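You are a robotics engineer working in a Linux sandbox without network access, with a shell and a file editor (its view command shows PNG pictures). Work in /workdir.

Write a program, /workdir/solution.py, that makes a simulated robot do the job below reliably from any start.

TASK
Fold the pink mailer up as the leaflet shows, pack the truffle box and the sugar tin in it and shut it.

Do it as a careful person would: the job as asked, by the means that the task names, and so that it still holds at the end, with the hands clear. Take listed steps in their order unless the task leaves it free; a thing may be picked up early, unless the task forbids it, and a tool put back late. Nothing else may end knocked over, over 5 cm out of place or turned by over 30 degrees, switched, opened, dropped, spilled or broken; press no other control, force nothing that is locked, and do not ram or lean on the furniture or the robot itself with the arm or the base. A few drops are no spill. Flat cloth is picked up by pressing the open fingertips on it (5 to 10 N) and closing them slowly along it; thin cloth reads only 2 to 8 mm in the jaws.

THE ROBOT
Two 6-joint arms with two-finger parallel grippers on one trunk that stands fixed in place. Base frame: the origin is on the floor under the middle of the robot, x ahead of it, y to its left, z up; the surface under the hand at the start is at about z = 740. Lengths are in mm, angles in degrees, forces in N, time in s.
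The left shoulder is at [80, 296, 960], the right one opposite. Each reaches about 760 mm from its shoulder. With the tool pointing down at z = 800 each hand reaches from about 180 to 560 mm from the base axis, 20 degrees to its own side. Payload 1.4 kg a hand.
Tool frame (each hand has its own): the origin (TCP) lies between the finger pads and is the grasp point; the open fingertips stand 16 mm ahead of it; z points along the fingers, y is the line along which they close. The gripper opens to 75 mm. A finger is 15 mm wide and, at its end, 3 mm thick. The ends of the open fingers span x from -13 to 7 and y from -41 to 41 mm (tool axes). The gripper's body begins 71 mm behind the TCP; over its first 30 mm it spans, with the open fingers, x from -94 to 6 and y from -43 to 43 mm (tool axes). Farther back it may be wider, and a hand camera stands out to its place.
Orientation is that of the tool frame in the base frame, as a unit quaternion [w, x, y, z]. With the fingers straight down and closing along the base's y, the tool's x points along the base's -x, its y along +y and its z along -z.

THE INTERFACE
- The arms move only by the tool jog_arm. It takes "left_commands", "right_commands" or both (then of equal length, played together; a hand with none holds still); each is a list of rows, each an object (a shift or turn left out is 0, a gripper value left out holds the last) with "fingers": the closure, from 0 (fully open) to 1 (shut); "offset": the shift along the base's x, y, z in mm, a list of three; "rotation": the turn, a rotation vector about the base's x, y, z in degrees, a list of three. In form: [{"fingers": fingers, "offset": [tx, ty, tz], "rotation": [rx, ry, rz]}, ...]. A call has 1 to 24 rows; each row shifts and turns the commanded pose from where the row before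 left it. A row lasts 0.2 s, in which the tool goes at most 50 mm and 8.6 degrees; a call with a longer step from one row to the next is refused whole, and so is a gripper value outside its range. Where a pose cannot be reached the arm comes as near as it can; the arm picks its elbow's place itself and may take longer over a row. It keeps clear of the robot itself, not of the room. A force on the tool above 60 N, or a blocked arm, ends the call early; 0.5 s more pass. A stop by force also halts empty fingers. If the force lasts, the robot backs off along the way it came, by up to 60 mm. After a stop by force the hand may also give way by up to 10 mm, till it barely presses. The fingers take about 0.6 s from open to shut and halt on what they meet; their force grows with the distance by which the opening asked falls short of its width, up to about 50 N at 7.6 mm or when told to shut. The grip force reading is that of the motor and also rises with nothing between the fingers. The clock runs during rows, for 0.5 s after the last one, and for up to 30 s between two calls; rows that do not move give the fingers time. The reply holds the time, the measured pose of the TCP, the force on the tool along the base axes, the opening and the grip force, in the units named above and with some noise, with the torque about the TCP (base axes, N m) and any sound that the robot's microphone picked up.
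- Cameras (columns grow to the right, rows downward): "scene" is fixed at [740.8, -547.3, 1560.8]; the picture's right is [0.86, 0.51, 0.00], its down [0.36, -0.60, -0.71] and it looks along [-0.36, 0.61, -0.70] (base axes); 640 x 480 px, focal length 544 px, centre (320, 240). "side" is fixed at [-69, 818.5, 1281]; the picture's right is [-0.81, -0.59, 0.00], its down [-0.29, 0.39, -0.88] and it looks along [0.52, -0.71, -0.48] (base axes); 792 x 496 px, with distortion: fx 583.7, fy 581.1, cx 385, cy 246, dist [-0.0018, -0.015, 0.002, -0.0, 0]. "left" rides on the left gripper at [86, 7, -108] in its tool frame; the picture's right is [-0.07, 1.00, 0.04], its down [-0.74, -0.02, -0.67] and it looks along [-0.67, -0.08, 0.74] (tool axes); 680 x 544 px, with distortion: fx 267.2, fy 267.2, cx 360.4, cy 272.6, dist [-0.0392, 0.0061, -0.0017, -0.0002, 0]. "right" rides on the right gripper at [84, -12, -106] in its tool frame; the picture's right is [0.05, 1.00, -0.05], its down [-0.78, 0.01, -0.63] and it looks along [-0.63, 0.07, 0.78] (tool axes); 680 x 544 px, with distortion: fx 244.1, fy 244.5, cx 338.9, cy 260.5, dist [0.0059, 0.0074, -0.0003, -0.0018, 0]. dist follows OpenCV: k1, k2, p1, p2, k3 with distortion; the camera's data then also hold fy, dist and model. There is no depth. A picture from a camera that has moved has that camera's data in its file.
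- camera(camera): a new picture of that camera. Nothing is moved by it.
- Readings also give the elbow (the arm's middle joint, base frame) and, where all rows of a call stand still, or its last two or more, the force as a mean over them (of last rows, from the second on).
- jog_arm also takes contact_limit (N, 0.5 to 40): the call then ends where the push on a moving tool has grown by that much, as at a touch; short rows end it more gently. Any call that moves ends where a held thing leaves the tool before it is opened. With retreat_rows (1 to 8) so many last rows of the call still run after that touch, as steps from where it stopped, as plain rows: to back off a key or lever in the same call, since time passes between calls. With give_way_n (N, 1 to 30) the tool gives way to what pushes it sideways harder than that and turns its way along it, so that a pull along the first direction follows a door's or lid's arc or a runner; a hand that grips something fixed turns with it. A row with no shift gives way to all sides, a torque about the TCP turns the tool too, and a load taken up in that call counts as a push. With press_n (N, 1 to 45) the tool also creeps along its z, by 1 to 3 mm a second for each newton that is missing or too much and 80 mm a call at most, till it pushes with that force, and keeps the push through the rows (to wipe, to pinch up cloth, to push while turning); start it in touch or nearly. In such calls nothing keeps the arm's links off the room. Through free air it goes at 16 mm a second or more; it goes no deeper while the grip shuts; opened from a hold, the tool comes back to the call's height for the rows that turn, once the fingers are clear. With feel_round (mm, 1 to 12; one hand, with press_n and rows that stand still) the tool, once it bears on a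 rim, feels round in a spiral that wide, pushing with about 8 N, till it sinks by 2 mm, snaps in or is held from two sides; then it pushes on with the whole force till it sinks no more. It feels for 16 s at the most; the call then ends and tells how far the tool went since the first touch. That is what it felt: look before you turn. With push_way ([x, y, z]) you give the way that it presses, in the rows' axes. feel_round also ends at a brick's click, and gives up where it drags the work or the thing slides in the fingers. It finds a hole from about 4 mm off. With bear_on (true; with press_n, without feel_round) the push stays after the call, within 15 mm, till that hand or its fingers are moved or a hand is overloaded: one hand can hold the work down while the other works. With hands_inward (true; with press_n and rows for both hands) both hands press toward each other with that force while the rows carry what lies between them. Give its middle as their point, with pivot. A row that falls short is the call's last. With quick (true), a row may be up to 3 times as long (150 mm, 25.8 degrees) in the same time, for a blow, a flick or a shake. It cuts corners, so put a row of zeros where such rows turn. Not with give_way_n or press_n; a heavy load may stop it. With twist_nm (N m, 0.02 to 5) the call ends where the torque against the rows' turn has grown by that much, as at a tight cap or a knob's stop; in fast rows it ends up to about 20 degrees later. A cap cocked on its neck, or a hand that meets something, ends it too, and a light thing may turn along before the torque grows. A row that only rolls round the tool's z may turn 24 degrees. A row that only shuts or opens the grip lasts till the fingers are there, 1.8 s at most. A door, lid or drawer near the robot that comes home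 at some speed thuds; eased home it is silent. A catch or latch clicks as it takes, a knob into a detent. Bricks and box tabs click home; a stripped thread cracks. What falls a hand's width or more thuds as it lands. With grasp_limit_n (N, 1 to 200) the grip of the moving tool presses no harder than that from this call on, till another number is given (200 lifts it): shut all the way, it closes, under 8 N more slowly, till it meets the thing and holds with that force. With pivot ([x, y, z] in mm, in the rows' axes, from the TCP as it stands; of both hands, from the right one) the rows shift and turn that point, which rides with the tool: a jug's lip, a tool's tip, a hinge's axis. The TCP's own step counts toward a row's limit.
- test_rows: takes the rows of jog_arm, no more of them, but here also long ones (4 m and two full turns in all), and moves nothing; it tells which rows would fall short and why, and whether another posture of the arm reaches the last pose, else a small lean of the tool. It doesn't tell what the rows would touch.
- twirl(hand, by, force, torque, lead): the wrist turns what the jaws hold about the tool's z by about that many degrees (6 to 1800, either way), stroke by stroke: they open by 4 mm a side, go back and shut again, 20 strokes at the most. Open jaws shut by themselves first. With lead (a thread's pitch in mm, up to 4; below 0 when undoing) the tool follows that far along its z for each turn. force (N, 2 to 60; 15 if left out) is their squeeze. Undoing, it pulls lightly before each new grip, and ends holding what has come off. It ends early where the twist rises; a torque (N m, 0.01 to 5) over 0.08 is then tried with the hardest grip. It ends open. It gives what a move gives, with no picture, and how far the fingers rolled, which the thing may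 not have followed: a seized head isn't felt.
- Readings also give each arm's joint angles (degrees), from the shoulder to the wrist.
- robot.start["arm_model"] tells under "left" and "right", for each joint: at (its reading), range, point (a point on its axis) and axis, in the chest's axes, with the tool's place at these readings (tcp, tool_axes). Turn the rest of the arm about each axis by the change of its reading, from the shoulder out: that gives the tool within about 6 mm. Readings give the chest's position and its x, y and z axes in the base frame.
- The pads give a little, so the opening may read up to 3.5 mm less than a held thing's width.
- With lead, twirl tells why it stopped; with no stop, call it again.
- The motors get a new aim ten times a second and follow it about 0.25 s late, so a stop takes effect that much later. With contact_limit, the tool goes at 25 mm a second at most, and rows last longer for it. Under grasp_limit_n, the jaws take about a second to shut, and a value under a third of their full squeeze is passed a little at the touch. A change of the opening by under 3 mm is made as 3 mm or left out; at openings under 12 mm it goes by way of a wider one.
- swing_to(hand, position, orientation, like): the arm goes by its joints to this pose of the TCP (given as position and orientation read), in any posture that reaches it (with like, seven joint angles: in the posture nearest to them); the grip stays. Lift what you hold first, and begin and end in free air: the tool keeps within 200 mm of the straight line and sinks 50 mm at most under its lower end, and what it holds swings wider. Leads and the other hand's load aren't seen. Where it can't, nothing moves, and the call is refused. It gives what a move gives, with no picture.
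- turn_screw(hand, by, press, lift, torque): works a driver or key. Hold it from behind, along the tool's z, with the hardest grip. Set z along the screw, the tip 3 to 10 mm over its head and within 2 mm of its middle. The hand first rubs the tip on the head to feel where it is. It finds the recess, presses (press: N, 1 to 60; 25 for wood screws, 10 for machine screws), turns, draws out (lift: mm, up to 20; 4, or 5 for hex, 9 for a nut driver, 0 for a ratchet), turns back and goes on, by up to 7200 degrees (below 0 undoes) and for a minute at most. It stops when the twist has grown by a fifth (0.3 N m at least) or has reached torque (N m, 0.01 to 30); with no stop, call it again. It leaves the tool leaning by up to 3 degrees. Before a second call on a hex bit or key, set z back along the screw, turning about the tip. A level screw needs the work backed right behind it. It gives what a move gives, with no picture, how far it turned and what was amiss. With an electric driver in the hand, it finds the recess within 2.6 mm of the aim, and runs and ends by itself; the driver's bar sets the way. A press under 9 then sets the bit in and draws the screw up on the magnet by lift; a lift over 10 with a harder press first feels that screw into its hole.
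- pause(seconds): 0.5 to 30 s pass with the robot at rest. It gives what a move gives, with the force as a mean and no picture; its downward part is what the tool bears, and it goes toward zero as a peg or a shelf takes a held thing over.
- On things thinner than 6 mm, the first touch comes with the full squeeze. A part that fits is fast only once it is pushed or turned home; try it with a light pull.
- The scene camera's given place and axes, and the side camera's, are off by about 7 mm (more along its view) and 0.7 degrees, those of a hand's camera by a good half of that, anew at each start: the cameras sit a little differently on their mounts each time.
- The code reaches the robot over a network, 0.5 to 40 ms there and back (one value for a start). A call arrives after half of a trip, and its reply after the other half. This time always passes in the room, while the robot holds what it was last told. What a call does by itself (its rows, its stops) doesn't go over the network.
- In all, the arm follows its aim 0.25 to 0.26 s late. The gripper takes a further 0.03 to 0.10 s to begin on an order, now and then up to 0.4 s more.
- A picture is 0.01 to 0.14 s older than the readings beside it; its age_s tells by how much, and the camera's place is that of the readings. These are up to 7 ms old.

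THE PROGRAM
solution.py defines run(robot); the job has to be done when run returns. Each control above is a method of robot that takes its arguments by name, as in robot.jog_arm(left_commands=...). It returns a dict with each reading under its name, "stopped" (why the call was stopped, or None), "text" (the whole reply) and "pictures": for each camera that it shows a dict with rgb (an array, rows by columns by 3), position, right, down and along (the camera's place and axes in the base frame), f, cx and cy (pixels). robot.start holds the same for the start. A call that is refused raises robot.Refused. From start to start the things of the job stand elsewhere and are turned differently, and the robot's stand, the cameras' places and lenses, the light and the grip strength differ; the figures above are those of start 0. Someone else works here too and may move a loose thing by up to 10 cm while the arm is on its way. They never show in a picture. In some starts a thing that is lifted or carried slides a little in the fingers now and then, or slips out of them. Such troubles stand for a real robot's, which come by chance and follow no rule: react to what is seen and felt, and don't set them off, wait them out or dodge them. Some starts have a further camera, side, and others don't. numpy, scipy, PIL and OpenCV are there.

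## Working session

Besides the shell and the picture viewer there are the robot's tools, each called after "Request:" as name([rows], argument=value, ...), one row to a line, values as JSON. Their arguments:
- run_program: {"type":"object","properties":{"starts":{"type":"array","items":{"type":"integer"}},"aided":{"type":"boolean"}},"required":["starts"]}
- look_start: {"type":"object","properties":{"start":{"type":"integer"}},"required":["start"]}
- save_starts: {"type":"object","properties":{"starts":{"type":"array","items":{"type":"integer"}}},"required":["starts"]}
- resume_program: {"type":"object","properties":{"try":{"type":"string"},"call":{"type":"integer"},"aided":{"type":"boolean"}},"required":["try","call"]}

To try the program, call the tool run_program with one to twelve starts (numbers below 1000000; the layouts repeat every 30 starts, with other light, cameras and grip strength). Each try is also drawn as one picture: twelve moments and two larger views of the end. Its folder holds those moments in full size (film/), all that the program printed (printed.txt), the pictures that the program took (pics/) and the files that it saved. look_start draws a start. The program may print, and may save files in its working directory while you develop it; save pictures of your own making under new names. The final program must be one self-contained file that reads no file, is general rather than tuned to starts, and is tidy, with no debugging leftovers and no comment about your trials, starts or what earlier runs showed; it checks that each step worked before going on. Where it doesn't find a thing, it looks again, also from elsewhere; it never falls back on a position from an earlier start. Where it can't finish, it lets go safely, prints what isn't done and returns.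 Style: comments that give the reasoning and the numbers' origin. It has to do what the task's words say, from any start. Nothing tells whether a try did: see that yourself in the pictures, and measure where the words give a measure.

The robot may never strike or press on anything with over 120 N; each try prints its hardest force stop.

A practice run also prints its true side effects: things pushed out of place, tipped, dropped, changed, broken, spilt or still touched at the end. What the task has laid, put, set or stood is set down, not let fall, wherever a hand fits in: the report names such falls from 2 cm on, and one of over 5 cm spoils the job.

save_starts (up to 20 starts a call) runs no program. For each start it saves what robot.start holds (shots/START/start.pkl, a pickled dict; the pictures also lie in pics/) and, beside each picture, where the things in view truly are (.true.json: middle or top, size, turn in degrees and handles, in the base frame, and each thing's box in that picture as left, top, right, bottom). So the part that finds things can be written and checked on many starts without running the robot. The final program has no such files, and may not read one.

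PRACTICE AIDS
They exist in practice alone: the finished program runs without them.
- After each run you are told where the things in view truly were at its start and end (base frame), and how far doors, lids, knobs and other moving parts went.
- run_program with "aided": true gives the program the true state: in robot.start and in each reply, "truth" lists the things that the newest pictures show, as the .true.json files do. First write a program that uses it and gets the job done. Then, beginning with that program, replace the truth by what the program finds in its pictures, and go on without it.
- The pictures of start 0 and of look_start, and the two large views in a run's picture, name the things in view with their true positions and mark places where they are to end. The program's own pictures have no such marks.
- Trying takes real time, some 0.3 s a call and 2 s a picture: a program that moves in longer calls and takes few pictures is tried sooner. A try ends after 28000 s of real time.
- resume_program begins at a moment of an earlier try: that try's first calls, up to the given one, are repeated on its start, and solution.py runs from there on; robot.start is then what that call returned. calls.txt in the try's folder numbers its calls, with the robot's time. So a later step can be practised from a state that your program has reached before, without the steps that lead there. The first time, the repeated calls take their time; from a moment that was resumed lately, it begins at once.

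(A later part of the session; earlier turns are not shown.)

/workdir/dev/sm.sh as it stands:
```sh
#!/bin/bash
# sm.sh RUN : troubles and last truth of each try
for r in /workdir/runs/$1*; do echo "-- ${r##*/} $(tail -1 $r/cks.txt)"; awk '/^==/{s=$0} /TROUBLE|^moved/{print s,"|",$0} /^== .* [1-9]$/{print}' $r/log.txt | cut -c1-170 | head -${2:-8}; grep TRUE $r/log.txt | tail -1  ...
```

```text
truly, at the start (base frame, mm): pink mailer middle [455.0, 85.0, 743.0], turned -62.0 degrees; truffle box middle [474.0, 414.0, 752.0], turned -176.0 degrees; pink mailer inside top [458.0, 87.0, 745.0], turned -62.0 degrees; sugar tin middle [438.0, -318.0, 751.0], turned -164.0 degrees; battery middle [381.0, -460.0, 757.0], turned -59.0 degrees; pink mailer left front ear middle [319.0, 145.0, 743.0], turned to -0.0 degrees (shut 90.0, open 0.0); battery middle [417.0, -438.0, 757.0], turned -59.0 degrees; battery rest middle [399.0, -449.0, 749.0], turned -59.0 degrees; pink mailer left wall top middle [377.0, 230.0, 743.0], turned to -0.0 degrees (shut 90.0, open 0.0); pink mailer left outer wall middle [395.0, 197.0, 743.0], turned to -0.0 degrees (shut 90.0, open 0.0); pink mailer left inner wall middle [360.0, 262.0, 743.0], turned to -0.0 degrees (shut 90.0, open 0.0); pink mailer front wall middle [373.0, 42.0, 743.0], turned to 0.0 degrees (shut 90.0, open 0.0); pink mailer left back ear middle [480.0, 231.0, 743.0], turned to 0.0 degrees (shut 90.0, open 0.0); pink mailer back wall middle [536.0, 129.0, 743.0], turned to -0.0 degrees (shut 90.0, open 0.0); white globe middle [576.0, -421.0, 768.0], turned 48.0 degrees; pink mailer right front ear middle [429.0, -60.0, 743.0], turned to -0.0 degrees (shut 90.0, open 0.0)
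truly, at the end (base frame, mm): pink mailer middle [412.0, -3.0, 743.0], turned -91.0 degrees; truffle box middle [447.0, -1.0, 755.0], turned 89.0 degrees; pink mailer inside top [416.0, -3.0, 745.0], turned -91.0 degrees; sugar tin middle [398.0, -15.0, 754.0], turned -160.0 degrees; battery middle [417.0, -438.0, 757.0], turned -59.0 degrees; battery middle [381.0, -460.0, 757.0], turned -59.0 degrees; battery rest middle [399.0, -449.0, 749.0], turned -59.0 degrees; copper post middle [371.0, 535.0, 773.0], turned -6.0 degrees; pink mailer right wall top middle [410.0, -93.0, 810.0], turned to 93.1 degrees (shut 90.0, open 0.0); pink mailer left wall top middle [413.0, 88.0, 810.0], turned to 93.4 degrees (shut 90.0, open 0.0); pink mailer right front ear middle [377.0, -92.0, 776.0], turned to 89.5 degrees (shut 90.0, open 0.0); white globe middle [576.0, -421.0, 768.0], turned 48.0 degrees; pink mailer left front ear middle [379.0, 88.0, 776.0], turned to 89.5 degrees (shut 90.0, open 0.0); pink mailer right outer wall middle [410.0, -96.0, 777.0], turned to 89.6 degrees (shut 90.0, open 0.0); pink mailer left outer wall middle [413.0, 91.0, 777.0], turned to 89.6 degrees (shut 90.0, open 0.0); pink mailer right inner wall middle [411.0, -89.0, 777.0], turned to 86.3 degrees (shut 90.0, open 0.0)
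truly, parts that move: pink mailer left front ear turns from 90 (shut) to 0 (open) degrees: -0 at the start, -77.2 to 149.9 on the way, 89.5 at the end; pink mailer left wall top turns from 90 (shut) to 0 (open) degrees: -0 at the start, -0.2 to 95 on the way, 93.4 at the end; pink mailer left outer wall turns from 90 (shut) to 0 (open) degrees: -0 at the start, -0 to 90.5 on the way, 89.6 at the end; pink mailer left inner wall turns from 90 (shut) to 0 (open) degrees: -0 at the start, -0.1 to 124.1 on the way, 85.9 at the end; pink mailer front wall turns from 90 (shut) to 0 (open) degrees: 0 at the start, 0 to 160.9 on the way, 88.9 at the end; pink mailer left back ear turns from 90 (shut) to 0 (open) degrees: 0 at the start, 0 to 160.9 on the way, 89.5 at the end; pink mailer back wall turns from 90 (shut) to 0 (open) degrees: -0 at the start, -0.2 to 91.1 on the way, 90.7 at the end; pink mailer right front ear turns from 90 (shut) to 0 (open) degrees: -0 at the start, -77.2 to 149.8 on the way, 89.5 at the end
The mailer is folded, packed and shut.

start 214: the program ran to its end; ended at 1024 s after 568 calls; force stops 0; side effects: none; picture: runs/158_start214/film.png
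truly, at the start (base frame, mm): pink mailer middle [333.0, 15.0, 734.0], turned -102.0 degrees; truffle box middle [288.0, 256.0, 743.0], turned -140.0 degrees; pink mailer inside top [337.0, 14.0, 735.0], turned -102.0 degrees; sugar tin middle [386.0, -351.0, 742.0], turned -141.0 degrees; pink mailer right outer wall middle [306.0, -109.0, 734.0], turned to -0.0 degrees (shut 90.0, open 0.0); pink mailer left outer wall middle [360.0, 140.0, 734.0], turned to -0.0 degrees (shut 90.0, open 0.0); pink mailer right wall top middle [299.0, -145.0, 734.0], turned to 0.0 degrees (shut 90.0, open 0.0); pink mailer left front ear middle [268.0, 148.0, 734.0], turned to -0.0 degrees (shut 90.0, open 0.0); pink mailer right inner wall middle [291.0, -180.0, 734.0], turned to 0.0 degrees (shut 90.0, open 0.0); pink mailer left wall top middle [367.0, 176.0, 734.0], turned to -0.0 degrees (shut 90.0, open 0.0); pink mailer right back ear middle [398.0, -117.0, 734.0], turned to 0.0 degrees (shut 90.0, open 0.0); pink mailer front wall middle [243.0, 35.0, 734.0], turned to 0.0 degrees (shut 90.0, open 0.0); pink mailer left inner wall middle [375.0, 211.0, 734.0], turned to -0.0 degrees (shut 90.0, open 0.0); pink mailer right front ear middle [220.0, -79.0, 734.0], turned to -0.0 degrees (shut 90.0, open 0.0); pink mailer left back ear middle [446.0, 110.0, 734.0], turned to 0.0 degrees (shut 90.0, open 0.0); pink mailer back wall middle [424.0, -4.0, 734.0], turned to -0.0 degrees (shut 90.0, open 0.0)
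truly, at the end (base frame, mm): pink mailer middle [417.0, -2.0, 734.0], turned -93.0 degrees; truffle box middle [452.0, -1.0, 746.0], turned 87.0 degrees; pink mailer inside top [421.0, -2.0, 735.0], turned -93.0 degrees; sugar tin middle [400.0, -14.0, 745.0], turned 174.0 degrees; battery middle [348.0, -421.0, 747.0], turned -29.0 degrees; battery middle [328.0, -457.0, 747.0], turned -29.0 degrees; battery rest middle [338.0, -439.0, 740.0], turned -29.0 degrees; white globe middle [500.0, -358.0, 758.0], turned -16.0 degrees; white globe middle [484.0, -417.0, 758.0], turned -16.0 degrees; copper post middle [195.0, 462.0, 763.0], turned -27.0 degrees; globe holder middle [522.0, -396.0, 738.0], turned -106.0 degrees; white globe middle [559.0, -374.0, 758.0], turned -16.0 degrees; white globe middle [543.0, -434.0, 758.0], turned -16.0 degrees; pink mailer right wall top middle [412.0, -92.0, 801.0], turned to 92.6 degrees (shut 90.0, open 0.0); copper post middle [172.0, 514.0, 763.0], turned 50.0 degrees; pink mailer left wall top middle [422.0, 88.0, 800.0], turned to 93.8 degrees (shut 90.0, open 0.0)
truly, parts that move: pink mailer right outer wall turns from 90 (shut) to 0 (open) degrees: -0 at the start, -0 to 90.5 on the way, 89.6 at the end; pink mailer left outer wall turns from 90 (shut) to 0 (open) degrees: -0 at the start, -0.7 to 90.5 on the way, 89.6 at the end; pink mailer right wall top turns from 90 (shut) to 0 (open) degrees: 0 at the start, -0.7 to 94.6 on the way, 92.6 at the end; pink mailer left front ear turns from 90 (shut) to 0 (open) degrees: -0 at the start, -77 to 149.5 on the way, 89.5 at the end; pink mailer right inner wall turns from 90 (shut) to 0 (open) degrees: 0 at the start, 0 to 125.1 on the way, 86.8 at the end; pink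 mailer left wall top turns from 90 (shut) to 0 (open) degrees: -0 at the start, -0 to 95 on the way, 93.8 at the end; pink mailer right back ear turns from 90 (shut) to 0 (open) degrees: 0 at the start, 0 to 158.3 on the way, 89.5 at the end; pink mailer front wall turns from 90 (shut) to 0 (open) degrees: 0 at the start, 0 to 160.8 on the way, 89.4 at the end
The mailer is folded, packed and shut.

start 215: the program ran to its end; ended at 1121 s after 618 calls; force stops 0; side effects: none; picture: runs/158_start215/film.png
truly, at the start (base frame, mm): pink mailer middle [503.0, -62.0, 736.0], turned 65.0 degrees; truffle box middle [437.0, 260.0, 746.0], turned -16.0 degrees; pink mailer inside top [500.0, -60.0, 738.0], turned 65.0 degrees; sugar tin middle [369.0, -367.0, 744.0], turned 86.0 degrees; pink mailer right lid wing middle [380.0, 112.0, 736.0], turned to 0.0 degrees (shut 90.0, open 0.0); pink mailer tuck flap middle [257.0, 51.0, 736.0], turned to -0.0 degrees (shut 90.0, open 0.0); pink mailer lid middle [336.0, 15.0, 736.0], turned to -0.0 degrees (shut 90.0, open 0.0); pink mailer right back ear middle [469.0, 82.0, 736.0], turned to -0.0 degrees (shut 90.0, open 0.0); pink mailer left lid wing middle [291.0, -83.0, 736.0], turned to 0.0 degrees (shut 90.0, open 0.0); pink mailer left back ear middle [372.0, -129.0, 736.0], turned to 0.0 degrees (shut 90.0, open 0.0); pink mailer back wall middle [419.0, -23.0, 736.0], turned to -0.0 degrees (shut 90.0, open 0.0); pink mailer left wall top middle [435.0, -211.0, 736.0], turned to 0.0 degrees (shut 90.0, open 0.0); pink mailer left inner wall middle [420.0, -244.0, 736.0], turned to 0.0 degrees (shut 90.0, open 0.0); pink mailer left outer wall middle [450.0, -177.0, 736.0], turned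 to -0.0 degrees (shut 90.0, open 0.0); copper post middle [367.0, 340.0, 766.0], turned 24.0 degrees; pink mailer right outer wall middle [556.0, 54.0, 736.0], turned to -0.0 degrees (shut 90.0, open 0.0)
truly, at the end (base frame, mm): pink mailer middle [415.0, -4.0, 736.0], turned -94.0 degrees; truffle box middle [449.0, -2.0, 749.0], turned -94.0 degrees; pink mailer inside top [419.0, -4.0, 738.0], turned -94.0 degrees; sugar tin middle [396.0, -15.0, 747.0], turned 96.0 degrees; copper post middle [367.0, 340.0, 766.0], turned 24.0 degrees; copper post middle [359.0, 445.0, 766.0], turned -48.0 degrees; copper post middle [404.0, 447.0, 766.0], turned -56.0 degrees; copper post middle [315.0, 547.0, 766.0], turned -1.0 degrees; pink mailer right wall top middle [409.0, -94.0, 803.0], turned to 93.2 degrees (shut 90.0, open 0.0); pink mailer left wall top middle [421.0, 86.0, 803.0], turned to 93.6 degrees (shut 90.0, open 0.0); pink mailer right front ear middle [376.0, -92.0, 769.0], turned to 89.5 degrees (shut 90.0, open 0.0); pink mailer right outer wall middle [408.0, -97.0, 770.0], turned to 89.6 degrees (shut 90.0, open 0.0); pink mailer left front ear middle [388.0, 88.0, 769.0], turned to 89.5 degrees (shut 90.0, open 0.0); pink mailer right inner wall middle [409.0, -90.0, 770.0], turned to 86.2 degrees (shut 90.0, open 0.0); pink mailer left outer wall middle [421.0, 89.0, 770.0], turned to 89.6 degrees (shut 90.0, open 0.0); pink mailer right lid wing middle [411.0, -82.0, 776.0], turned to 99.2 degrees (shut 90.0, open 0.0)
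truly, parts that move: pink mailer right lid wing turns from 90 (shut) to 0 (open) degrees: 0 at the start, 0 to 167.8 on the way, 99.2 at the end; pink mailer tuck flap turns from 90 (shut) to 0 (open) degrees: -0 at the start, -0.2 to 114.9 on the way, 88.1 at the end; pink mailer lid turns from 90 (shut) to 0 (open) degrees: -0 at the start, -25.6 to 91.5 on the way, 91.5 at the end; pink mailer right back ear turns from 90 (shut) to 0 (open) degrees: -0 at the start, -0 to 155.6 on the way, 89.5 at the end; pink mailer left lid wing turns from 90 (shut) to 0 (open) degrees: 0 at the start, -0.1 to 172 on the way, 101.9 at the end; pink mailer left back ear turns from 90 (shut) to 0 (open) degrees: 0 at the start, 0 to 153.6 on the way, 89.5 at the end; pink mailer back wall turns from 90 (shut) to 0 (open) degrees: -0 at the start, -0.6 to 91.1 on the way, 90.8 at the end; pink mailer left wall top turns from 90 (shut) to 0 (open) degrees: 0 at the start, 0 to 94.9 on the way, 93.6 at the end
The mailer is folded, packed and shut.

start 216: the program ran to its end; ended at 1038 s after 593 calls; force stops 0; side effects: none; picture: runs/158_start216/film.png
truly, at the start (base frame, mm): pink mailer middle [387.0, -35.0, 743.0], turned -115.0 degrees; truffle box middle [341.0, 320.0, 754.0], turned 141.0 degrees; pink mailer inside top [390.0, -36.0, 745.0], turned -115.0 degrees; sugar tin middle [535.0, -316.0, 751.0], turned 58.0 degrees; battery middle [340.0, -465.0, 756.0], turned -82.0 degrees; pink mailer left front ear middle [353.0, 109.0, 743.0], turned to -0.0 degrees (shut 90.0, open 0.0); battery middle [379.0, -459.0, 756.0], turned -82.0 degrees; battery rest middle [359.0, -462.0, 749.0], turned -82.0 degrees; pink mailer front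 wall middle [303.0, 4.0, 743.0], turned to 0.0 degrees (shut 90.0, open 0.0); white globe middle [448.0, -458.0, 767.0], turned -1.0 degrees; pink mailer left outer wall middle [440.0, 81.0, 743.0], turned to -0.0 degrees (shut 90.0, open 0.0); pink mailer left wall top middle [455.0, 114.0, 743.0], turned to -0.0 degrees (shut 90.0, open 0.0); pink mailer left inner wall middle [470.0, 147.0, 743.0], turned to -0.0 degrees (shut 90.0, open 0.0); white globe middle [449.0, -400.0, 767.0], turned -1.0 degrees; marquee heart middle [419.0, -692.0, 755.0], turned -64.0 degrees; white globe middle [507.0, -459.0, 767.0], turned -1.0 degrees
truly, at the end (base frame, mm): pink mailer middle [416.0, -12.0, 743.0], turned -90.0 degrees; truffle box middle [452.0, -7.0, 757.0], turned 90.0 degrees; pink mailer inside top [420.0, -12.0, 745.0], turned -90.0 degrees; sugar tin middle [401.0, -28.0, 754.0], turned -20.0 degrees; white globe middle [449.0, -400.0, 767.0], turned -1.0 degrees; battery middle [340.0, -465.0, 756.0], turned -82.0 degrees; copper post middle [233.0, 451.0, 773.0], turned -33.0 degrees; battery middle [379.0, -459.0, 756.0], turned -82.0 degrees; battery rest middle [359.0, -462.0, 749.0], turned -82.0 degrees; white globe middle [448.0, -458.0, 767.0], turned -1.0 degrees; white globe middle [508.0, -400.0, 767.0], turned -1.0 degrees; globe holder middle [478.0, -429.0, 747.0], turned -91.0 degrees; white globe middle [507.0, -459.0, 767.0], turned -1.0 degrees; pink mailer right wall top middle [417.0, -102.0, 810.0], turned to 93.5 degrees (shut 90.0, open 0.0); copper post middle [174.0, 518.0, 773.0], turned 2.0 degrees; pink mailer right front ear middle [384.0, -103.0, 776.0], turned to 89.5 degrees (shut 90.0, open 0.0)
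truly, parts that move: pink mailer left front ear turns from 90 (shut) to 0 (open) degrees: -0 at the start, -69.5 to 149.9 on the way, 89.5 at the end; pink mailer front wall turns from 90 (shut) to 0 (open) degrees: 0 at the start, 0 to 158.5 on the way, 89.4 at the end; pink mailer left outer wall turns from 90 (shut) to 0 (open) degrees: -0 at the start, -0 to 90.5 on the way, 89.6 at the end; pink mailer left wall top turns from 90 (shut) to 0 (open) degrees: -0 at the start, -0 to 94.9 on the way, 94.3 at the end; pink mailer left inner wall turns from 90 (shut) to 0 (open) degrees: -0 at the start, -0 to 126.5 on the way, 85.1 at the end; pink mailer right inner wall turns from 90 (shut) to 0 (open) degrees: 0 at the start, 0 to 125.7 on the way, 85.8 at the end; pink mailer right wall top turns from 90 (shut) to 0 (open) degrees: 0 at the start, 0 to 94.9 on the way, 93.5 at the end; pink mailer right back ear turns from 90 (shut) to 0 (open) degrees: 0 at the start, 0 to 157.4 on the way, 89.5 at the end
The mailer is folded, packed and shut.

start 217: the program ran to its end; ended at 1049 s after 573 calls; force stops 0; side effects: none; picture: runs/158_start217/film.png
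truly, at the start (base frame, mm): pink mailer middle [440.0, 1.0, 741.0], turned -106.0 degrees; truffle box middle [646.0, 117.0, 750.0], turned -171.0 degrees; pink mailer inside top [444.0, 0.0, 742.0], turned -106.0 degrees; sugar tin middle [593.0, -299.0, 748.0], turned -90.0 degrees; white globe middle [393.0, -542.0, 765.0], turned -64.0 degrees; battery middle [256.0, -564.0, 754.0], turned -61.0 degrees; copper post middle [452.0, 522.0, 770.0], turned -7.0 degrees; white globe middle [420.0, -596.0, 765.0], turned -64.0 degrees; battery middle [220.0, -584.0, 754.0], turned -61.0 degrees; battery rest middle [237.0, -574.0, 747.0], turned -61.0 degrees; white globe middle [448.0, -515.0, 765.0], turned -64.0 degrees; globe holder middle [434.0, -556.0, 745.0], turned -154.0 degrees; white globe middle [475.0, -570.0, 765.0], turned -64.0 degrees; copper post middle [489.0, 585.0, 770.0], turned 16.0 degrees; copper post middle [457.0, 350.0, 770.0], turned 12.0 degrees; copper post middle [497.0, 643.0, 770.0], turned 32.0 degrees
truly, at the end (base frame, mm): pink mailer middle [416.0, 6.0, 741.0], turned -88.0 degrees; truffle box middle [452.0, 11.0, 753.0], turned 92.0 degrees; pink mailer inside top [420.0, 7.0, 742.0], turned -88.0 degrees; sugar tin middle [400.0, -8.0, 751.0], turned -87.0 degrees; copper post middle [457.0, 350.0, 770.0], turned 12.0 degrees; white globe middle [448.0, -515.0, 765.0], turned -64.0 degrees; white globe middle [393.0, -542.0, 765.0], turned -64.0 degrees; pink mailer left wall top middle [414.0, 97.0, 808.0], turned to 94.1 degrees (shut 90.0, open 0.0); pink mailer left front ear middle [381.0, 96.0, 773.0], turned to 89.5 degrees (shut 90.0, open 0.0); battery middle [256.0, -564.0, 754.0], turned -61.0 degrees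; pink mailer right wall top middle [419.0, -84.0, 808.0], turned to 92.9 degrees (shut 90.0, open 0.0); pink mailer left outer wall middle [414.0, 100.0, 775.0], turned to 89.6 degrees (shut 90.0, open 0.0); globe holder middle [434.0, -556.0, 745.0], turned -154.0 degrees; pink mailer left inner wall middle [414.0, 93.0, 774.0], turned to 85.3 degrees (shut 90.0, open 0.0); pink mailer left lid wing middle [415.0, 84.0, 781.0], turned to 100.6 degrees (shut 90.0, open 0.0); pink mailer right front ear middle [386.0, -85.0, 773.0], turned to 89.5 degrees (shut 90.0, open 0.0)
truly, parts that move: pink mailer left front ear turns from 90 (shut) to 0 (open) degrees: -0 at the start, -76.7 to 149 on the way, 89.5 at the end; pink mailer left inner wall turns from 90 (shut) to 0 (open) degrees: -0 at the start, -0 to 121.6 on the way, 85.3 at the end; pink mailer right inner wall turns from 90 (shut) to 0 (open) degrees: 0 at the start, 0 to 122.5 on the way, 86.5 at the end; pink mailer right wall top turns from 90 (shut) to 0 (open) degrees: 0 at the start, -0.4 to 94.7 on the way, 92.9 at the end; pink mailer right outer wall turns from 90 (shut) to 0 (open) degrees: -0 at the start, -0.1 to 90.4 on the way, 89.6 at the end; pink mailer left wall top turns from 90 (shut) to 0 (open) degrees: -0 at the start, -0 to 94.9 on the way, 94.1 at the end; pink mailer front wall turns from 90 (shut) to 0 (open) degrees: 0 at the start, 0 to 160.7 on the way, 89.4 at the end; pink mailer left outer wall turns from 90 (shut) to 0 (open) degrees: -0 at the start, -1.9 to 90.4 on the way, 89.6 at the end
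The mailer is folded, packed and shut.

start 218: the program ran to its end; ended at 1219 s after 672 calls; force stops 1, the hardest at 68 N; side effects: none; picture: runs/158_start218/film.png
truly, at the start (base frame, mm): pink mailer middle [457.0, 134.0, 751.0], turned -134.0 degrees; truffle box middle [577.0, 418.0, 761.0], turned 91.0 degrees; pink mailer inside top [460.0, 131.0, 753.0], turned -134.0 degrees; sugar tin middle [398.0, -199.0, 760.0], turned 113.0 degrees; pink mailer right inner wall middle [317.0, -9.0, 751.0], turned to 0.0 degrees (shut 90.0, open 0.0); copper post middle [355.0, 534.0, 781.0], turned 32.0 degrees; pink mailer right wall top middle [342.0, 17.0, 751.0], turned to 0.0 degrees (shut 90.0, open 0.0); copper post middle [319.0, 635.0, 781.0], turned -12.0 degrees; pink mailer right outer wall middle [368.0, 43.0, 751.0], turned to -0.0 degrees (shut 90.0, open 0.0); pink mailer right front ear middle [311.0, 115.0, 751.0], turned to -0.0 degrees (shut 90.0, open 0.0); pink mailer right back ear middle [441.0, -13.0, 751.0], turned to 0.0 degrees (shut 90.0, open 0.0); copper post middle [383.0, 684.0, 781.0], turned 12.0 degrees; pink mailer right lid wing middle [513.0, -71.0, 751.0], turned to 0.0 degrees (shut 90.0, open 0.0); copper post middle [346.0, 745.0, 781.0], turned -11.0 degrees; pink mailer front wall middle [391.0, 198.0, 751.0], turned to 0.0 degrees (shut 90.0, open 0.0); pink mailer back wall middle [523.0, 69.0, 751.0], turned to -0.0 degrees (shut 90.0, open 0.0)
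truly, at the end (base frame, mm): battery middle [343.0, -387.0, 765.0], turned -119.0 degrees; battery middle [308.0, -368.0, 765.0], turned -119.0 degrees; white globe middle [447.0, -357.0, 775.0], turned 28.0 degrees; battery rest middle [325.0, -378.0, 757.0], turned -119.0 degrees; white globe middle [475.0, -409.0, 775.0], turned 28.0 degrees; white globe middle [499.0, -329.0, 775.0], turned 28.0 degrees; globe holder middle [487.0, -369.0, 756.0], turned -62.0 degrees; copper post middle [355.0, 534.0, 781.0], turned 32.0 degrees; white globe middle [527.0, -381.0, 775.0], turned 28.0 degrees; pink mailer right wall top middle [438.0, -90.0, 818.0], turned to 93.5 degrees (shut 90.0, open 0.0); pink mailer left wall top middle [441.0, 91.0, 818.0], turned to 93.7 degrees (shut 90.0, open 0.0); pink mailer left front ear middle [408.0, 91.0, 784.0], turned to 89.5 degrees (shut 90.0, open 0.0); pink mailer right outer wall middle [438.0, -93.0, 785.0], turned to 89.6 degrees (shut 90.0, open 0.0); pink mailer left outer wall middle [441.0, 94.0, 785.0], turned to 89.6 degrees (shut 90.0, open 0.0); pink mailer right inner wall middle [438.0, -86.0, 785.0], turned to 85.9 degrees (shut 90.0, open 0.0); pink mailer left inner wall middle [441.0, 87.0, 785.0], turned to 85.7 degrees (shut 90.0, open 0.0)
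truly, parts that move: pink mailer right inner wall turns from 90 (shut) to 0 (open) degrees: 0 at the start, 0 to 130.1 on the way, 85.9 at the end; pink mailer right wall top turns from 90 (shut) to 0 (open) degrees: 0 at the start, 0 to 95 on the way, 93.5 at the end; pink mailer right outer wall turns from 90 (shut) to 0 (open) degrees: -0 at the start, -0 to 90.5 on the way, 89.6 at the end; pink mailer right front ear turns from 90 (shut) to 0 (open) degrees: -0 at the start, -78.5 to 149.9 on the way, 89.5 at the end; pink mailer right back ear turns from 90 (shut) to 0 (open) degrees: 0 at the start, 0 to 162.4 on the way, 89.5 at the end; pink mailer right lid wing turns from 90 (shut) to 0 (open) degrees: 0 at the start, 0 to 172 on the way, 101.9 at the end; pink mailer front wall turns from 90 (shut) to 0 (open) degrees: 0 at the start, 0 to 161.3 on the way, 89.5 at the end; pink mailer back wall turns from 90 (shut) to 0 (open) degrees: -0 at the start, -0.2 to 90.8 on the way, 90.8 at the end
Could not close the right side: a move ended early: stopped in row 23 (right hand): the force on the tool passed its limit at 68 N (the readings are from after the stop); the commanded pose is now the measured one.
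The mailer is folded, packed and shut.

start 219: the program ran to its end; ended at 1082 s after 583 calls; force stops 0; side effects: none; picture: runs/158_start219/film.png
truly, at the start (base frame, mm): pink mailer middle [402.0, 175.0, 737.0], turned -89.0 degrees; truffle box middle [463.0, 534.0, 746.0], turned -143.0 degrees; pink mailer inside top [406.0, 176.0, 738.0], turned -89.0 degrees; sugar tin middle [576.0, -143.0, 744.0], turned 86.0 degrees; pink mailer left inner wall middle [398.0, 376.0, 737.0], turned to 0.0 degrees (shut 90.0, open 0.0); pink mailer left wall top middle [399.0, 339.0, 737.0], turned to -0.0 degrees (shut 90.0, open 0.0); pink mailer left outer wall middle [400.0, 302.0, 737.0], turned to -0.0 degrees (shut 90.0, open 0.0); battery middle [527.0, -389.0, 750.0], turned -110.0 degrees; pink mailer left front ear middle [309.0, 290.0, 737.0], turned to -0.0 degrees (shut 90.0, open 0.0); battery rest middle [546.0, -396.0, 743.0], turned -110.0 degrees; battery middle [566.0, -403.0, 750.0], turned -110.0 degrees; pink mailer left back ear middle [491.0, 294.0, 737.0], turned to 0.0 degrees (shut 90.0, open 0.0); copper post middle [277.0, 581.0, 766.0], turned 40.0 degrees; pink mailer front wall middle [310.0, 173.0, 737.0], turned to 0.0 degrees (shut 90.0, open 0.0); white globe middle [635.0, -288.0, 761.0], turned -10.0 degrees; pink mailer left lid wing middle [584.0, 287.0, 737.0], turned to 0.0 degrees (shut 90.0, open 0.0)
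truly, at the end (base frame, mm): pink mailer middle [385.0, -7.0, 737.0], turned -92.0 degrees; truffle box middle [418.0, -3.0, 749.0], turned 88.0 degrees; pink mailer inside top [389.0, -8.0, 738.0], turned -92.0 degrees; sugar tin middle [365.0, -21.0, 747.0], turned 62.0 degrees; battery middle [527.0, -389.0, 750.0], turned -110.0 degrees; pink mailer right wall top middle [381.0, -98.0, 804.0], turned to 93.3 degrees (shut 90.0, open 0.0); pink mailer left wall top middle [388.0, 83.0, 804.0], turned to 93.6 degrees (shut 90.0, open 0.0); battery rest middle [546.0, -396.0, 743.0], turned -110.0 degrees; pink mailer right outer wall middle [381.0, -101.0, 771.0], turned to 89.6 degrees (shut 90.0, open 0.0); pink mailer right front ear middle [348.0, -96.0, 769.0], turned to 89.5 degrees (shut 90.0, open 0.0); pink mailer right inner wall middle [381.0, -94.0, 770.0], turned to 86.0 degrees (shut 90.0, open 0.0); copper post middle [277.0, 581.0, 766.0], turned 40.0 degrees; battery middle [566.0, -403.0, 750.0], turned -110.0 degrees; pink mailer right lid wing middle [383.0, -85.0, 777.0], turned to 99.3 degrees (shut 90.0, open 0.0); pink mailer left front ear middle [355.0, 84.0, 769.0], turned to 89.5 degrees (shut 90.0, open 0.0); pink mailer right back ear middle [414.0, -99.0, 769.0], turned to 89.5 degrees (shut 90.0, open 0.0)
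truly, parts that move: pink mailer left inner wall turns from 90 (shut) to 0 (open) degrees: 0 at the start, -0.1 to 123.2 on the way, 85.8 at the end; pink mailer left wall top turns from 90 (shut) to 0 (open) degrees: -0 at the start, -0.1 to 94.9 on the way, 93.6 at the end; pink mailer left outer wall turns from 90 (shut) to 0 (open) degrees: -0 at the start, -1.1 to 90.4 on the way, 89.6 at the end; pink mailer left front ear turns from 90 (shut) to 0 (open) degrees: -0 at the start, -76.3 to 149.3 on the way, 89.5 at the end; pink mailer left back ear turns from 90 (shut) to 0 (open) degrees: 0 at the start, 0 to 154.6 on the way, 89.5 at the end; pink mailer front wall turns from 90 (shut) to 0 (open) degrees: 0 at the start, 0 to 160.6 on the way, 89.1 at the end; pink mailer left lid wing turns from 90 (shut) to 0 (open) degrees: 0 at the start, 0 to 172 on the way, 101.8 at the end; pink mailer back wall turns from 90 (shut) to 0 (open) degrees: -0 at the start, -0 to 91.1 on the way, 90.3 at the end
The mailer is folded, packed and shut.

start 220: the program ran to its end; ended at 1113 s after 605 calls; force stops 0; side effects: none; picture: runs/158_start220/film.png
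truly, at the start (base frame, mm): pink mailer middle [388.0, 170.0, 739.0], turned -84.0 degrees; truffle box middle [535.0, 441.0, 747.0], turned -115.0 degrees; pink mailer inside top [392.0, 171.0, 740.0], turned -84.0 degrees; sugar tin middle [396.0, -201.0, 747.0], turned -57.0 degrees; copper post middle [195.0, 621.0, 768.0], turned 13.0 degrees; copper post middle [171.0, 581.0, 768.0], turned 64.0 degrees; copper post middle [210.0, 696.0, 768.0], turned 10.0 degrees; pink mailer right front ear middle [309.0, 46.0, 739.0], turned to -0.0 degrees (shut 90.0, open 0.0); pink mailer right wall top middle [404.0, 7.0, 739.0], turned to 0.0 degrees (shut 90.0, open 0.0); copper post middle [218.0, 763.0, 768.0], turned -12.0 degrees; pink mailer right inner wall middle [408.0, -29.0, 739.0], turned to 0.0 degrees (shut 90.0, open 0.0); pink mailer right outer wall middle [400.0, 44.0, 739.0], turned to -0.0 degrees (shut 90.0, open 0.0); pink mailer front wall middle [296.0, 161.0, 739.0], turned to 0.0 degrees (shut 90.0, open 0.0); napkin holder middle [398.0, 725.0, 752.0], turned -89.0 degrees; pink mailer right back ear middle [490.0, 64.0, 739.0], turned to -0.0 degrees (shut 90.0, open 0.0); pink mailer left inner wall middle [368.0, 370.0, 739.0], turned to -0.0 degrees (shut 90.0, open 0.0)
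truly, at the end (base frame, mm): sugar tin middle [391.0, -32.0, 750.0], turned -58.0 degrees; battery middle [456.0, -418.0, 752.0], turned -101.0 degrees; battery rest middle [476.0, -422.0, 745.0], turned -101.0 degrees; battery middle [497.0, -426.0, 752.0], turned -101.0 degrees; pink mailer right wall top middle [400.0, -106.0, 806.0], turned to 93.3 degrees (shut 90.0, open 0.0); pink mailer right outer wall middle [400.0, -109.0, 772.0], turned to 89.6 degrees (shut 90.0, open 0.0); pink mailer right inner wall middle [400.0, -102.0, 772.0], turned to 86.1 degrees (shut 90.0, open 0.0); pink mailer right lid wing middle [402.0, -93.0, 779.0], turned to 100.7 degrees (shut 90.0, open 0.0); pink mailer left wall top middle [412.0, 74.0, 806.0], turned to 93.6 degrees (shut 90.0, open 0.0); white globe middle [588.0, -314.0, 763.0], turned 23.0 degrees; pink mailer left front ear middle [379.0, 76.0, 771.0], turned to 89.5 degrees (shut 90.0, open 0.0); pink mailer left outer wall middle [412.0, 78.0, 772.0], turned to 89.6 degrees (shut 90.0, open 0.0); pink mailer left inner wall middle [412.0, 70.0, 772.0], turned to 85.8 degrees (shut 90.0, open 0.0); white globe middle [612.0, -371.0, 763.0], turned 23.0 degrees; pink mailer left lid wing middle [413.0, 61.0, 779.0], turned to 101.7 degrees (shut 90.0, open 0.0); copper post middle [171.0, 581.0, 768.0], turned 64.0 degrees
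truly, parts that move: pink mailer right front ear turns from 90 (shut) to 0 (open) degrees: -0 at the start, -77.4 to 149.8 on the way, 89.5 at the end; pink mailer right wall top turns from 90 (shut) to 0 (open) degrees: 0 at the start, 0 to 94.9 on the way, 93.3 at the end; pink mailer right inner wall turns from 90 (shut) to 0 (open) degrees: 0 at the start, 0 to 123.4 on the way, 86.1 at the end; pink mailer right outer wall turns from 90 (shut) to 0 (open) degrees: -0 at the start, -0.3 to 90.5 on the way, 89.6 at the end; pink mailer front wall turns from 90 (shut) to 0 (open) degrees: 0 at the start, 0 to 160.9 on the way, 89.4 at the end; pink mailer right back ear turns from 90 (shut) to 0 (open) degrees: -0 at the start, -0 to 158.5 on the way, 89.5 at the end; pink mailer left inner wall turns from 90 (shut) to 0 (open) degrees: -0 at the start, -0 to 123.8 on the way, 85.8 at the end; pink mailer left wall top turns from 90 (shut) to 0 (open) degrees: -0 at the start, -0 to 94.9 on the way, 93.6 at the end
Could not pack the sugar tin: a move ended early: stopped in row 2 (right hand): the held thing left the tool; the commanded pose is now the measured one.
The mailer is folded, packed and shut.

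start 221: the program ran to its end; ended at 1124 s after 610 calls; force stops 0; side effects: none; picture: runs/158_start221/film.png
truly, at the start (base frame, mm): pink mailer middle [529.0, 84.0, 746.0], turned 108.0 degrees; truffle box middle [642.0, 374.0, 755.0], turned 49.0 degrees; pink mailer inside top [525.0, 83.0, 748.0], turned 108.0 degrees; sugar tin middle [501.0, -196.0, 755.0], turned -176.0 degrees; copper post middle [302.0, 638.0, 776.0], turned 20.0 degrees; copper post middle [338.0, 523.0, 776.0], turned -15.0 degrees; copper post middle [340.0, 664.0, 776.0], turned -28.0 degrees; battery middle [337.0, -403.0, 759.0], turned -69.0 degrees; battery middle [373.0, -390.0, 759.0], turned -69.0 degrees; battery rest middle [355.0, -397.0, 752.0], turned -69.0 degrees; copper post middle [358.0, 754.0, 776.0], turned 18.0 degrees; white globe middle [480.0, -351.0, 769.0], turned 45.0 degrees; white globe middle [520.0, -392.0, 769.0], turned 45.0 degrees; white globe middle [521.0, -310.0, 769.0], turned 45.0 degrees; globe holder middle [521.0, -351.0, 750.0], turned -45.0 degrees; white globe middle [561.0, -351.0, 769.0], turned 45.0 degrees
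truly, at the end (base frame, mm): pink mailer middle [414.0, -7.0, 746.0], turned -91.0 degrees; truffle box middle [446.0, -4.0, 758.0], turned -91.0 degrees; pink mailer inside top [418.0, -7.0, 748.0], turned -91.0 degrees; battery middle [337.0, -403.0, 759.0], turned -69.0 degrees; battery middle [373.0, -390.0, 759.0], turned -69.0 degrees; battery rest middle [355.0, -397.0, 752.0], turned -69.0 degrees; white globe middle [480.0, -351.0, 769.0], turned 45.0 degrees; copper post middle [338.0, 523.0, 776.0], turned -15.0 degrees; white globe middle [521.0, -310.0, 769.0], turned 45.0 degrees; white globe middle [520.0, -392.0, 769.0], turned 45.0 degrees; globe holder middle [521.0, -351.0, 750.0], turned -45.0 degrees; pink mailer right wall top middle [412.0, -97.0, 813.0], turned to 92.4 degrees (shut 90.0, open 0.0); white globe middle [561.0, -351.0, 769.0], turned 45.0 degrees; pink mailer left wall top middle [416.0, 83.0, 813.0], turned to 93.7 degrees (shut 90.0, open 0.0); pink mailer right front ear middle [379.0, -97.0, 779.0], turned to 89.5 degrees (shut 90.0, open 0.0); pink mailer right outer wall middle [412.0, -101.0, 780.0], turned to 89.6 degrees (shut 90.0, open 0.0)
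truly, parts that move: pink mailer right inner wall turns from 90 (shut) to 0 (open) degrees: 0 at the start, 0 to 126.7 on the way, 87 at the end; pink mailer right wall top turns from 90 (shut) to 0 (open) degrees: 0 at the start, 0 to 94.9 on the way, 92.4 at the end; pink mailer right back ear turns from 90 (shut) to 0 (open) degrees: 0 at the start, 0 to 149.7 on the way, 89.5 at the end; pink mailer right outer wall turns from 90 (shut) to 0 (open) degrees: -0 at the start, -0 to 90.5 on the way, 89.6 at the end; pink mailer right lid wing turns from 90 (shut) to 0 (open) degrees: 0 at the start, 0 to 169.7 on the way, 100.4 at the end; pink mailer lid turns from 90 (shut) to 0 (open) degrees: -0 at the start, -24.7 to 91.5 on the way, 91.5 at the end; pink mailer back wall turns from 90 (shut) to 0 (open) degrees: -0 at the start, -0.9 to 91.1 on the way, 90.8 at the end; pink mailer tuck flap turns from 90 (shut) to 0 (open) degrees: -0 at the start, -0 to 114.8 on the way, 88.1 at the end
Could not lift the left back ear: the mailer is not as it was expected.
The mailer is folded, packed and shut.
```

```bash
cd /workdir/dev; ./sm.sh 158 | head -80; cat ../runs/158_start210/cks.txt; tail -60 ../runs/158_start210/log.txt | cut -c1-260
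```

```text
-- 158_start210 flfe 231 404
== fold the right front ear 0 | TROUBLE the hands find no room run do_job act crease_front_ear set_up choose
== fold the right front ear 1
== fold the right front ear 1 | TROUBLE the hands find no room run do_job act crease_front_ear set_up choose
== fold the right front ear 2
== fold the right front ear 2 | TROUBLE the hands find no room run do_job act crease_front_ear set_up choose
== fold the right front ear 3
== fold the right front ear 3 | TROUBLE the hands find no room run do_job act crease_front_ear set_up choose
== fold the right front ear 4
 #288 TRUE [402, 33, 742] -92 fw=92 lfe=88 lbe=89 lwt=1 rfe=-42 rbe=89
-- 158_start211 til 560 1007
 #560 TRUE [405, -9, 742] -90 fw=89 l=91 tf=88 lfe=90 lbe=90 low=90 lwt=94 liw=86 llw=101 rfe=90 rwt=93 rlw=101
-- 158_start212 til 557 1011
 #557 TRUE [422, 0, 744] -94 fw=89 l=92 tf=88 lfe=90 low=90 lwt=94 liw=86 llw=102 rfe=90 rwt=91 riw=89 rlw=100
-- 158_start213 til 566 1006
 #566 TRUE [412, -3, 743] -91 fw=89 l=91 tf=88 lfe=90 lbe=90 low=90 lwt=93 liw=86 llw=101 rfe=90 rwt=93 rlw=100
-- 158_start214 til 564 1010
 #564 TRUE [417, -2, 734] -93 fw=89 l=92 tf=88 lfe=90 low=90 lwt=94 liw=86 llw=102 rfe=90 rwt=93 riw=87 rlw=100
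-- 158_start215 til 614 1107
 #614 TRUE [415, -4, 736] -94 fw=89 l=92 tf=88 lfe=90 lbe=90 low=90 lwt=94 liw=86 llw=102 rfe=90 rwt=93 rlw=99
-- 158_start216 til 589 1024
 #589 TRUE [416, -12, 743] -90 fw=89 l=92 tf=88 lfe=90 lbe=90 low=90 lwt=94 liw=85 llw=100 rfe=90 rwt=94 rlw=100
-- 158_start217 til 569 1035
 #569 TRUE [416, 6, 741] -88 fw=89 l=92 tf=88 lfe=90 lbe=90 low=90 lwt=94 liw=85 llw=101 rfe=90 rwt=93 rlw=100
-- 158_start218 til 668 1205
== close the right side 0 | TROUBLE a move ended early: stopped in row 23 (right hand): the force on the tool passed its limit at 68 N (the readings are from after the st
== close the right side 1
 #668 TRUE [440, 0, 751] -91 fw=90 l=92 tf=88 lfe=90 lbe=90 low=90 lwt=94 liw=86 llw=102 rfe=90 rbe=90 row=90 rwt=94 riw=86 rlw=102
-- 158_start219 til 579 1064
 #579 TRUE [385, -7, 737] -92 l=91 lfe=90 lbe=90 low=90 lwt=94 liw=86 llw=102 rfe=90 row=90 rwt=93 riw=86 rlw=99
-- 158_start220 phl 601 1100
== pack the sugar tin 0 | TROUBLE a move ended early: stopped in row 2 (right hand): the held thing left the tool; the commanded pose is now the measured one do_job act p
== pack the sugar tin 1
 #601 TRUE [406, -16, 739] -94 fw=89 bw=91 l=92 tf=88 lfe=90 lbe=90 low=90 lwt=94 liw=86 llw=102 rfe=90 row=90 rwt=93 riw=86 rlw=101
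-- 158_start221 til 606 1111
 | TROUBLE the mailer is not as it was expected run do_job settle drag_to look look
== lift the left back ear 1
 #606 TRUE [414, -7, 746] -91 fw=89 l=92 tf=88 lfe=90 lbe=90 low=90 lwt=94 liw=86 llw=102 rfe=90 rwt=92 riw=87 rlw=100
cal 61 112
llbe 114 198
flbe 131 224
lrbe 150 252
frbe 167 281
lfw 189 315
ffw 211 360
flfe 231 404
 #156 hold l [-44.4 86. 3.1] err [-0. -0.5 1.6] push [0.3 0.7 -4.1] w 39.9
 #157 hold l [-41.8 87.9 3.9] err [2.6 1.4 2.4] push [0.5 1. -16.8] w 39.9
 #160 r [52.6 86. 20.5] err [-3.5 1. -2.4] push [0. -0.9 -1.2] w 35.7
 #161 TRUE [400, 33, 742] -91 lbe=89 rbe=152
#166 look rl [400.4 32.5] -91.4 rbe=88(-1)
 #167 TRUE [400, 33, 742] -91 lbe=89 rbe=89
== lift the front wall 0
#172 look lr [398.2 30.6] -91.3
 #173 near r [-0.6 -92.8 10.4] err [-0.6 -0.8 -0.1] push [0. 0.2 -0.1] w 19.8
 #174 hold r [0.3 -91.5 1.9] err [-0.3 -0.3 0.4] push [-0.2 0.1 -3.5] w 19.8
 #175 hold r [-1.3 -91.1 2.9] err [-1.9 0.1 1.4] push [-0.2 -0.4 -16.2] w 19.8
 #181 l [-91.2 37.4 135. ] err [0.3 -0.6 0.1] push [-0.3 -2.4 1.5] w 2.3
 #182 TRUE [386, 33, 780] -91 40 fw=40 lbe=90
#188 look lr [400.2 30.8] -91.3 fw=19(-0)
 #189 TRUE [401, 32, 742] -91 fw=19 lbe=89 rbe=89
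== fold the front wall 0
#195 look rl [399.5 30.8] -91.3
 #196 near l [-20.3 32.6 10.5] err [-0.3 -0.4 0. ] push [-0. -0.1 0.3] w 39.9
 #197 hold l [-20. 32.6 2.5] err [-0.4 -0.7 1. ] push [0.4 0.2 -3.3] w 39.9
 #198 hold l [-17.6 32.5 3. ] err [2.1 -0.8 1.5] push [0.3 0.6 -22. ] w 39.9
 #204 r [40.7 -4.6 23. ] err [-9.3 12.2 -1.1] push [4.7 0.4 -17.1] w 35.3
 #205 TRUE [401, 32, 742] -91 fw=160 lfe=-76 lbe=89 rfe=-76 rbe=89
#210 look rl [401.2 31.6] -91.3 fw=94(-0) lfe=-44(-2) rfe=-42(+0)
 #211 TRUE [401, 32, 742] -91 fw=95 lfe=-42 lbe=89 rfe=-42 rbe=89
== fold the left front ear 0
#217 look lr [400.7 31.1] -91.3 lfe=-42(+1)
 #218 near r [130.4 -1.6 9.8] err [0.4 -1.6 -0.7] push [0.2 -0.1 0. ] w 39.5
 #219 hold r [129.1 1.2 2. ] err [-0.6 -0.4 0.5] push [-0.3 0.2 -3.5] w 39.5
 #220 hold r [129.5 2.8 2.6] err [-0.2 1.2 1.1] push [-0.3 -0.3 -12.4] w 39.5
 #224 l [-56.2 -34.9 38.7] err [-0.8 2.7 -1.5] push [0.3 -0.4 0.6] w 2.3
 #225 TRUE [402, 32, 742] -92 fw=92 lfe=149 lbe=89 low=-1 lwt=1 rfe=-42 rbe=89
#230 look lr [401.4 32.4] -91.6 fw=92(-0) lfe=87(-0)
 #231 TRUE [402, 33, 742] -92 fw=92 lfe=88 lbe=89 lwt=1 rfe=-42 rbe=89
== fold the right front ear 0
 room -inf set_up
TROUBLE the hands find no room run do_job act crease_front_ear set_up choose
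 #232 TRUE [402, 33, 742] -92 fw=92 lfe=88 lbe=89 lwt=1 rfe=-42 rbe=89
 travel l -1 ends 7 35 at 0/25 9 l own [-22 54 61 78 -8 -21]
#245 look lr [401.6 32.2] -91.7 fw=92(-0) rfe=-42(+1)
== fold the right front ear 1
 room -inf set_up
TROUBLE the hands find no room run do_job act crease_front_ear set_up choose
 #246 TRUE [402, 33, 742] -92 fw=92 lfe=88 lbe=89 lwt=1 rfe=-42 rbe=89
#259 look lr [401.5 32.1] -91.7 fw=92(-0) rfe=-42(+1)
== fold the right front ear 2
 room -inf set_up
TROUBLE the hands find no room run do_job act crease_front_ear set_up choose
 #260 TRUE [402, 33, 742] -92 fw=92 lfe=88 lbe=89 lwt=1 rfe=-42 rbe=89
#273 look lr [401.5 32.4] -91.7 fw=92(-0) rfe=-42(+1)
== fold the right front ear 3
 room -inf set_up
TROUBLE the hands find no room run do_job act crease_front_ear set_up choose
 #274 TRUE [402, 33, 742] -92 fw=92 lfe=88 lbe=89 lwt=1 rfe=-42 rbe=89
#287 look lr [401.5 32.1] -91.7 fw=92(-0) rfe=-42(+1)
== fold the right front ear 4
 room -inf set_up
TROUBLE the hands find no room run do_job act crease_front_ear set_up choose
 #288 TRUE [402, 33, 742] -92 fw=92 lfe=88 lbe=89 lwt=1 rfe=-42 rbe=89
#301 look lr [401.6 32.3] -91.7 fw=92(-0) rfe=-42(+1)
TROUBLE 5 attempts to fold the right front ear have failed <module> run main go run do_job
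```

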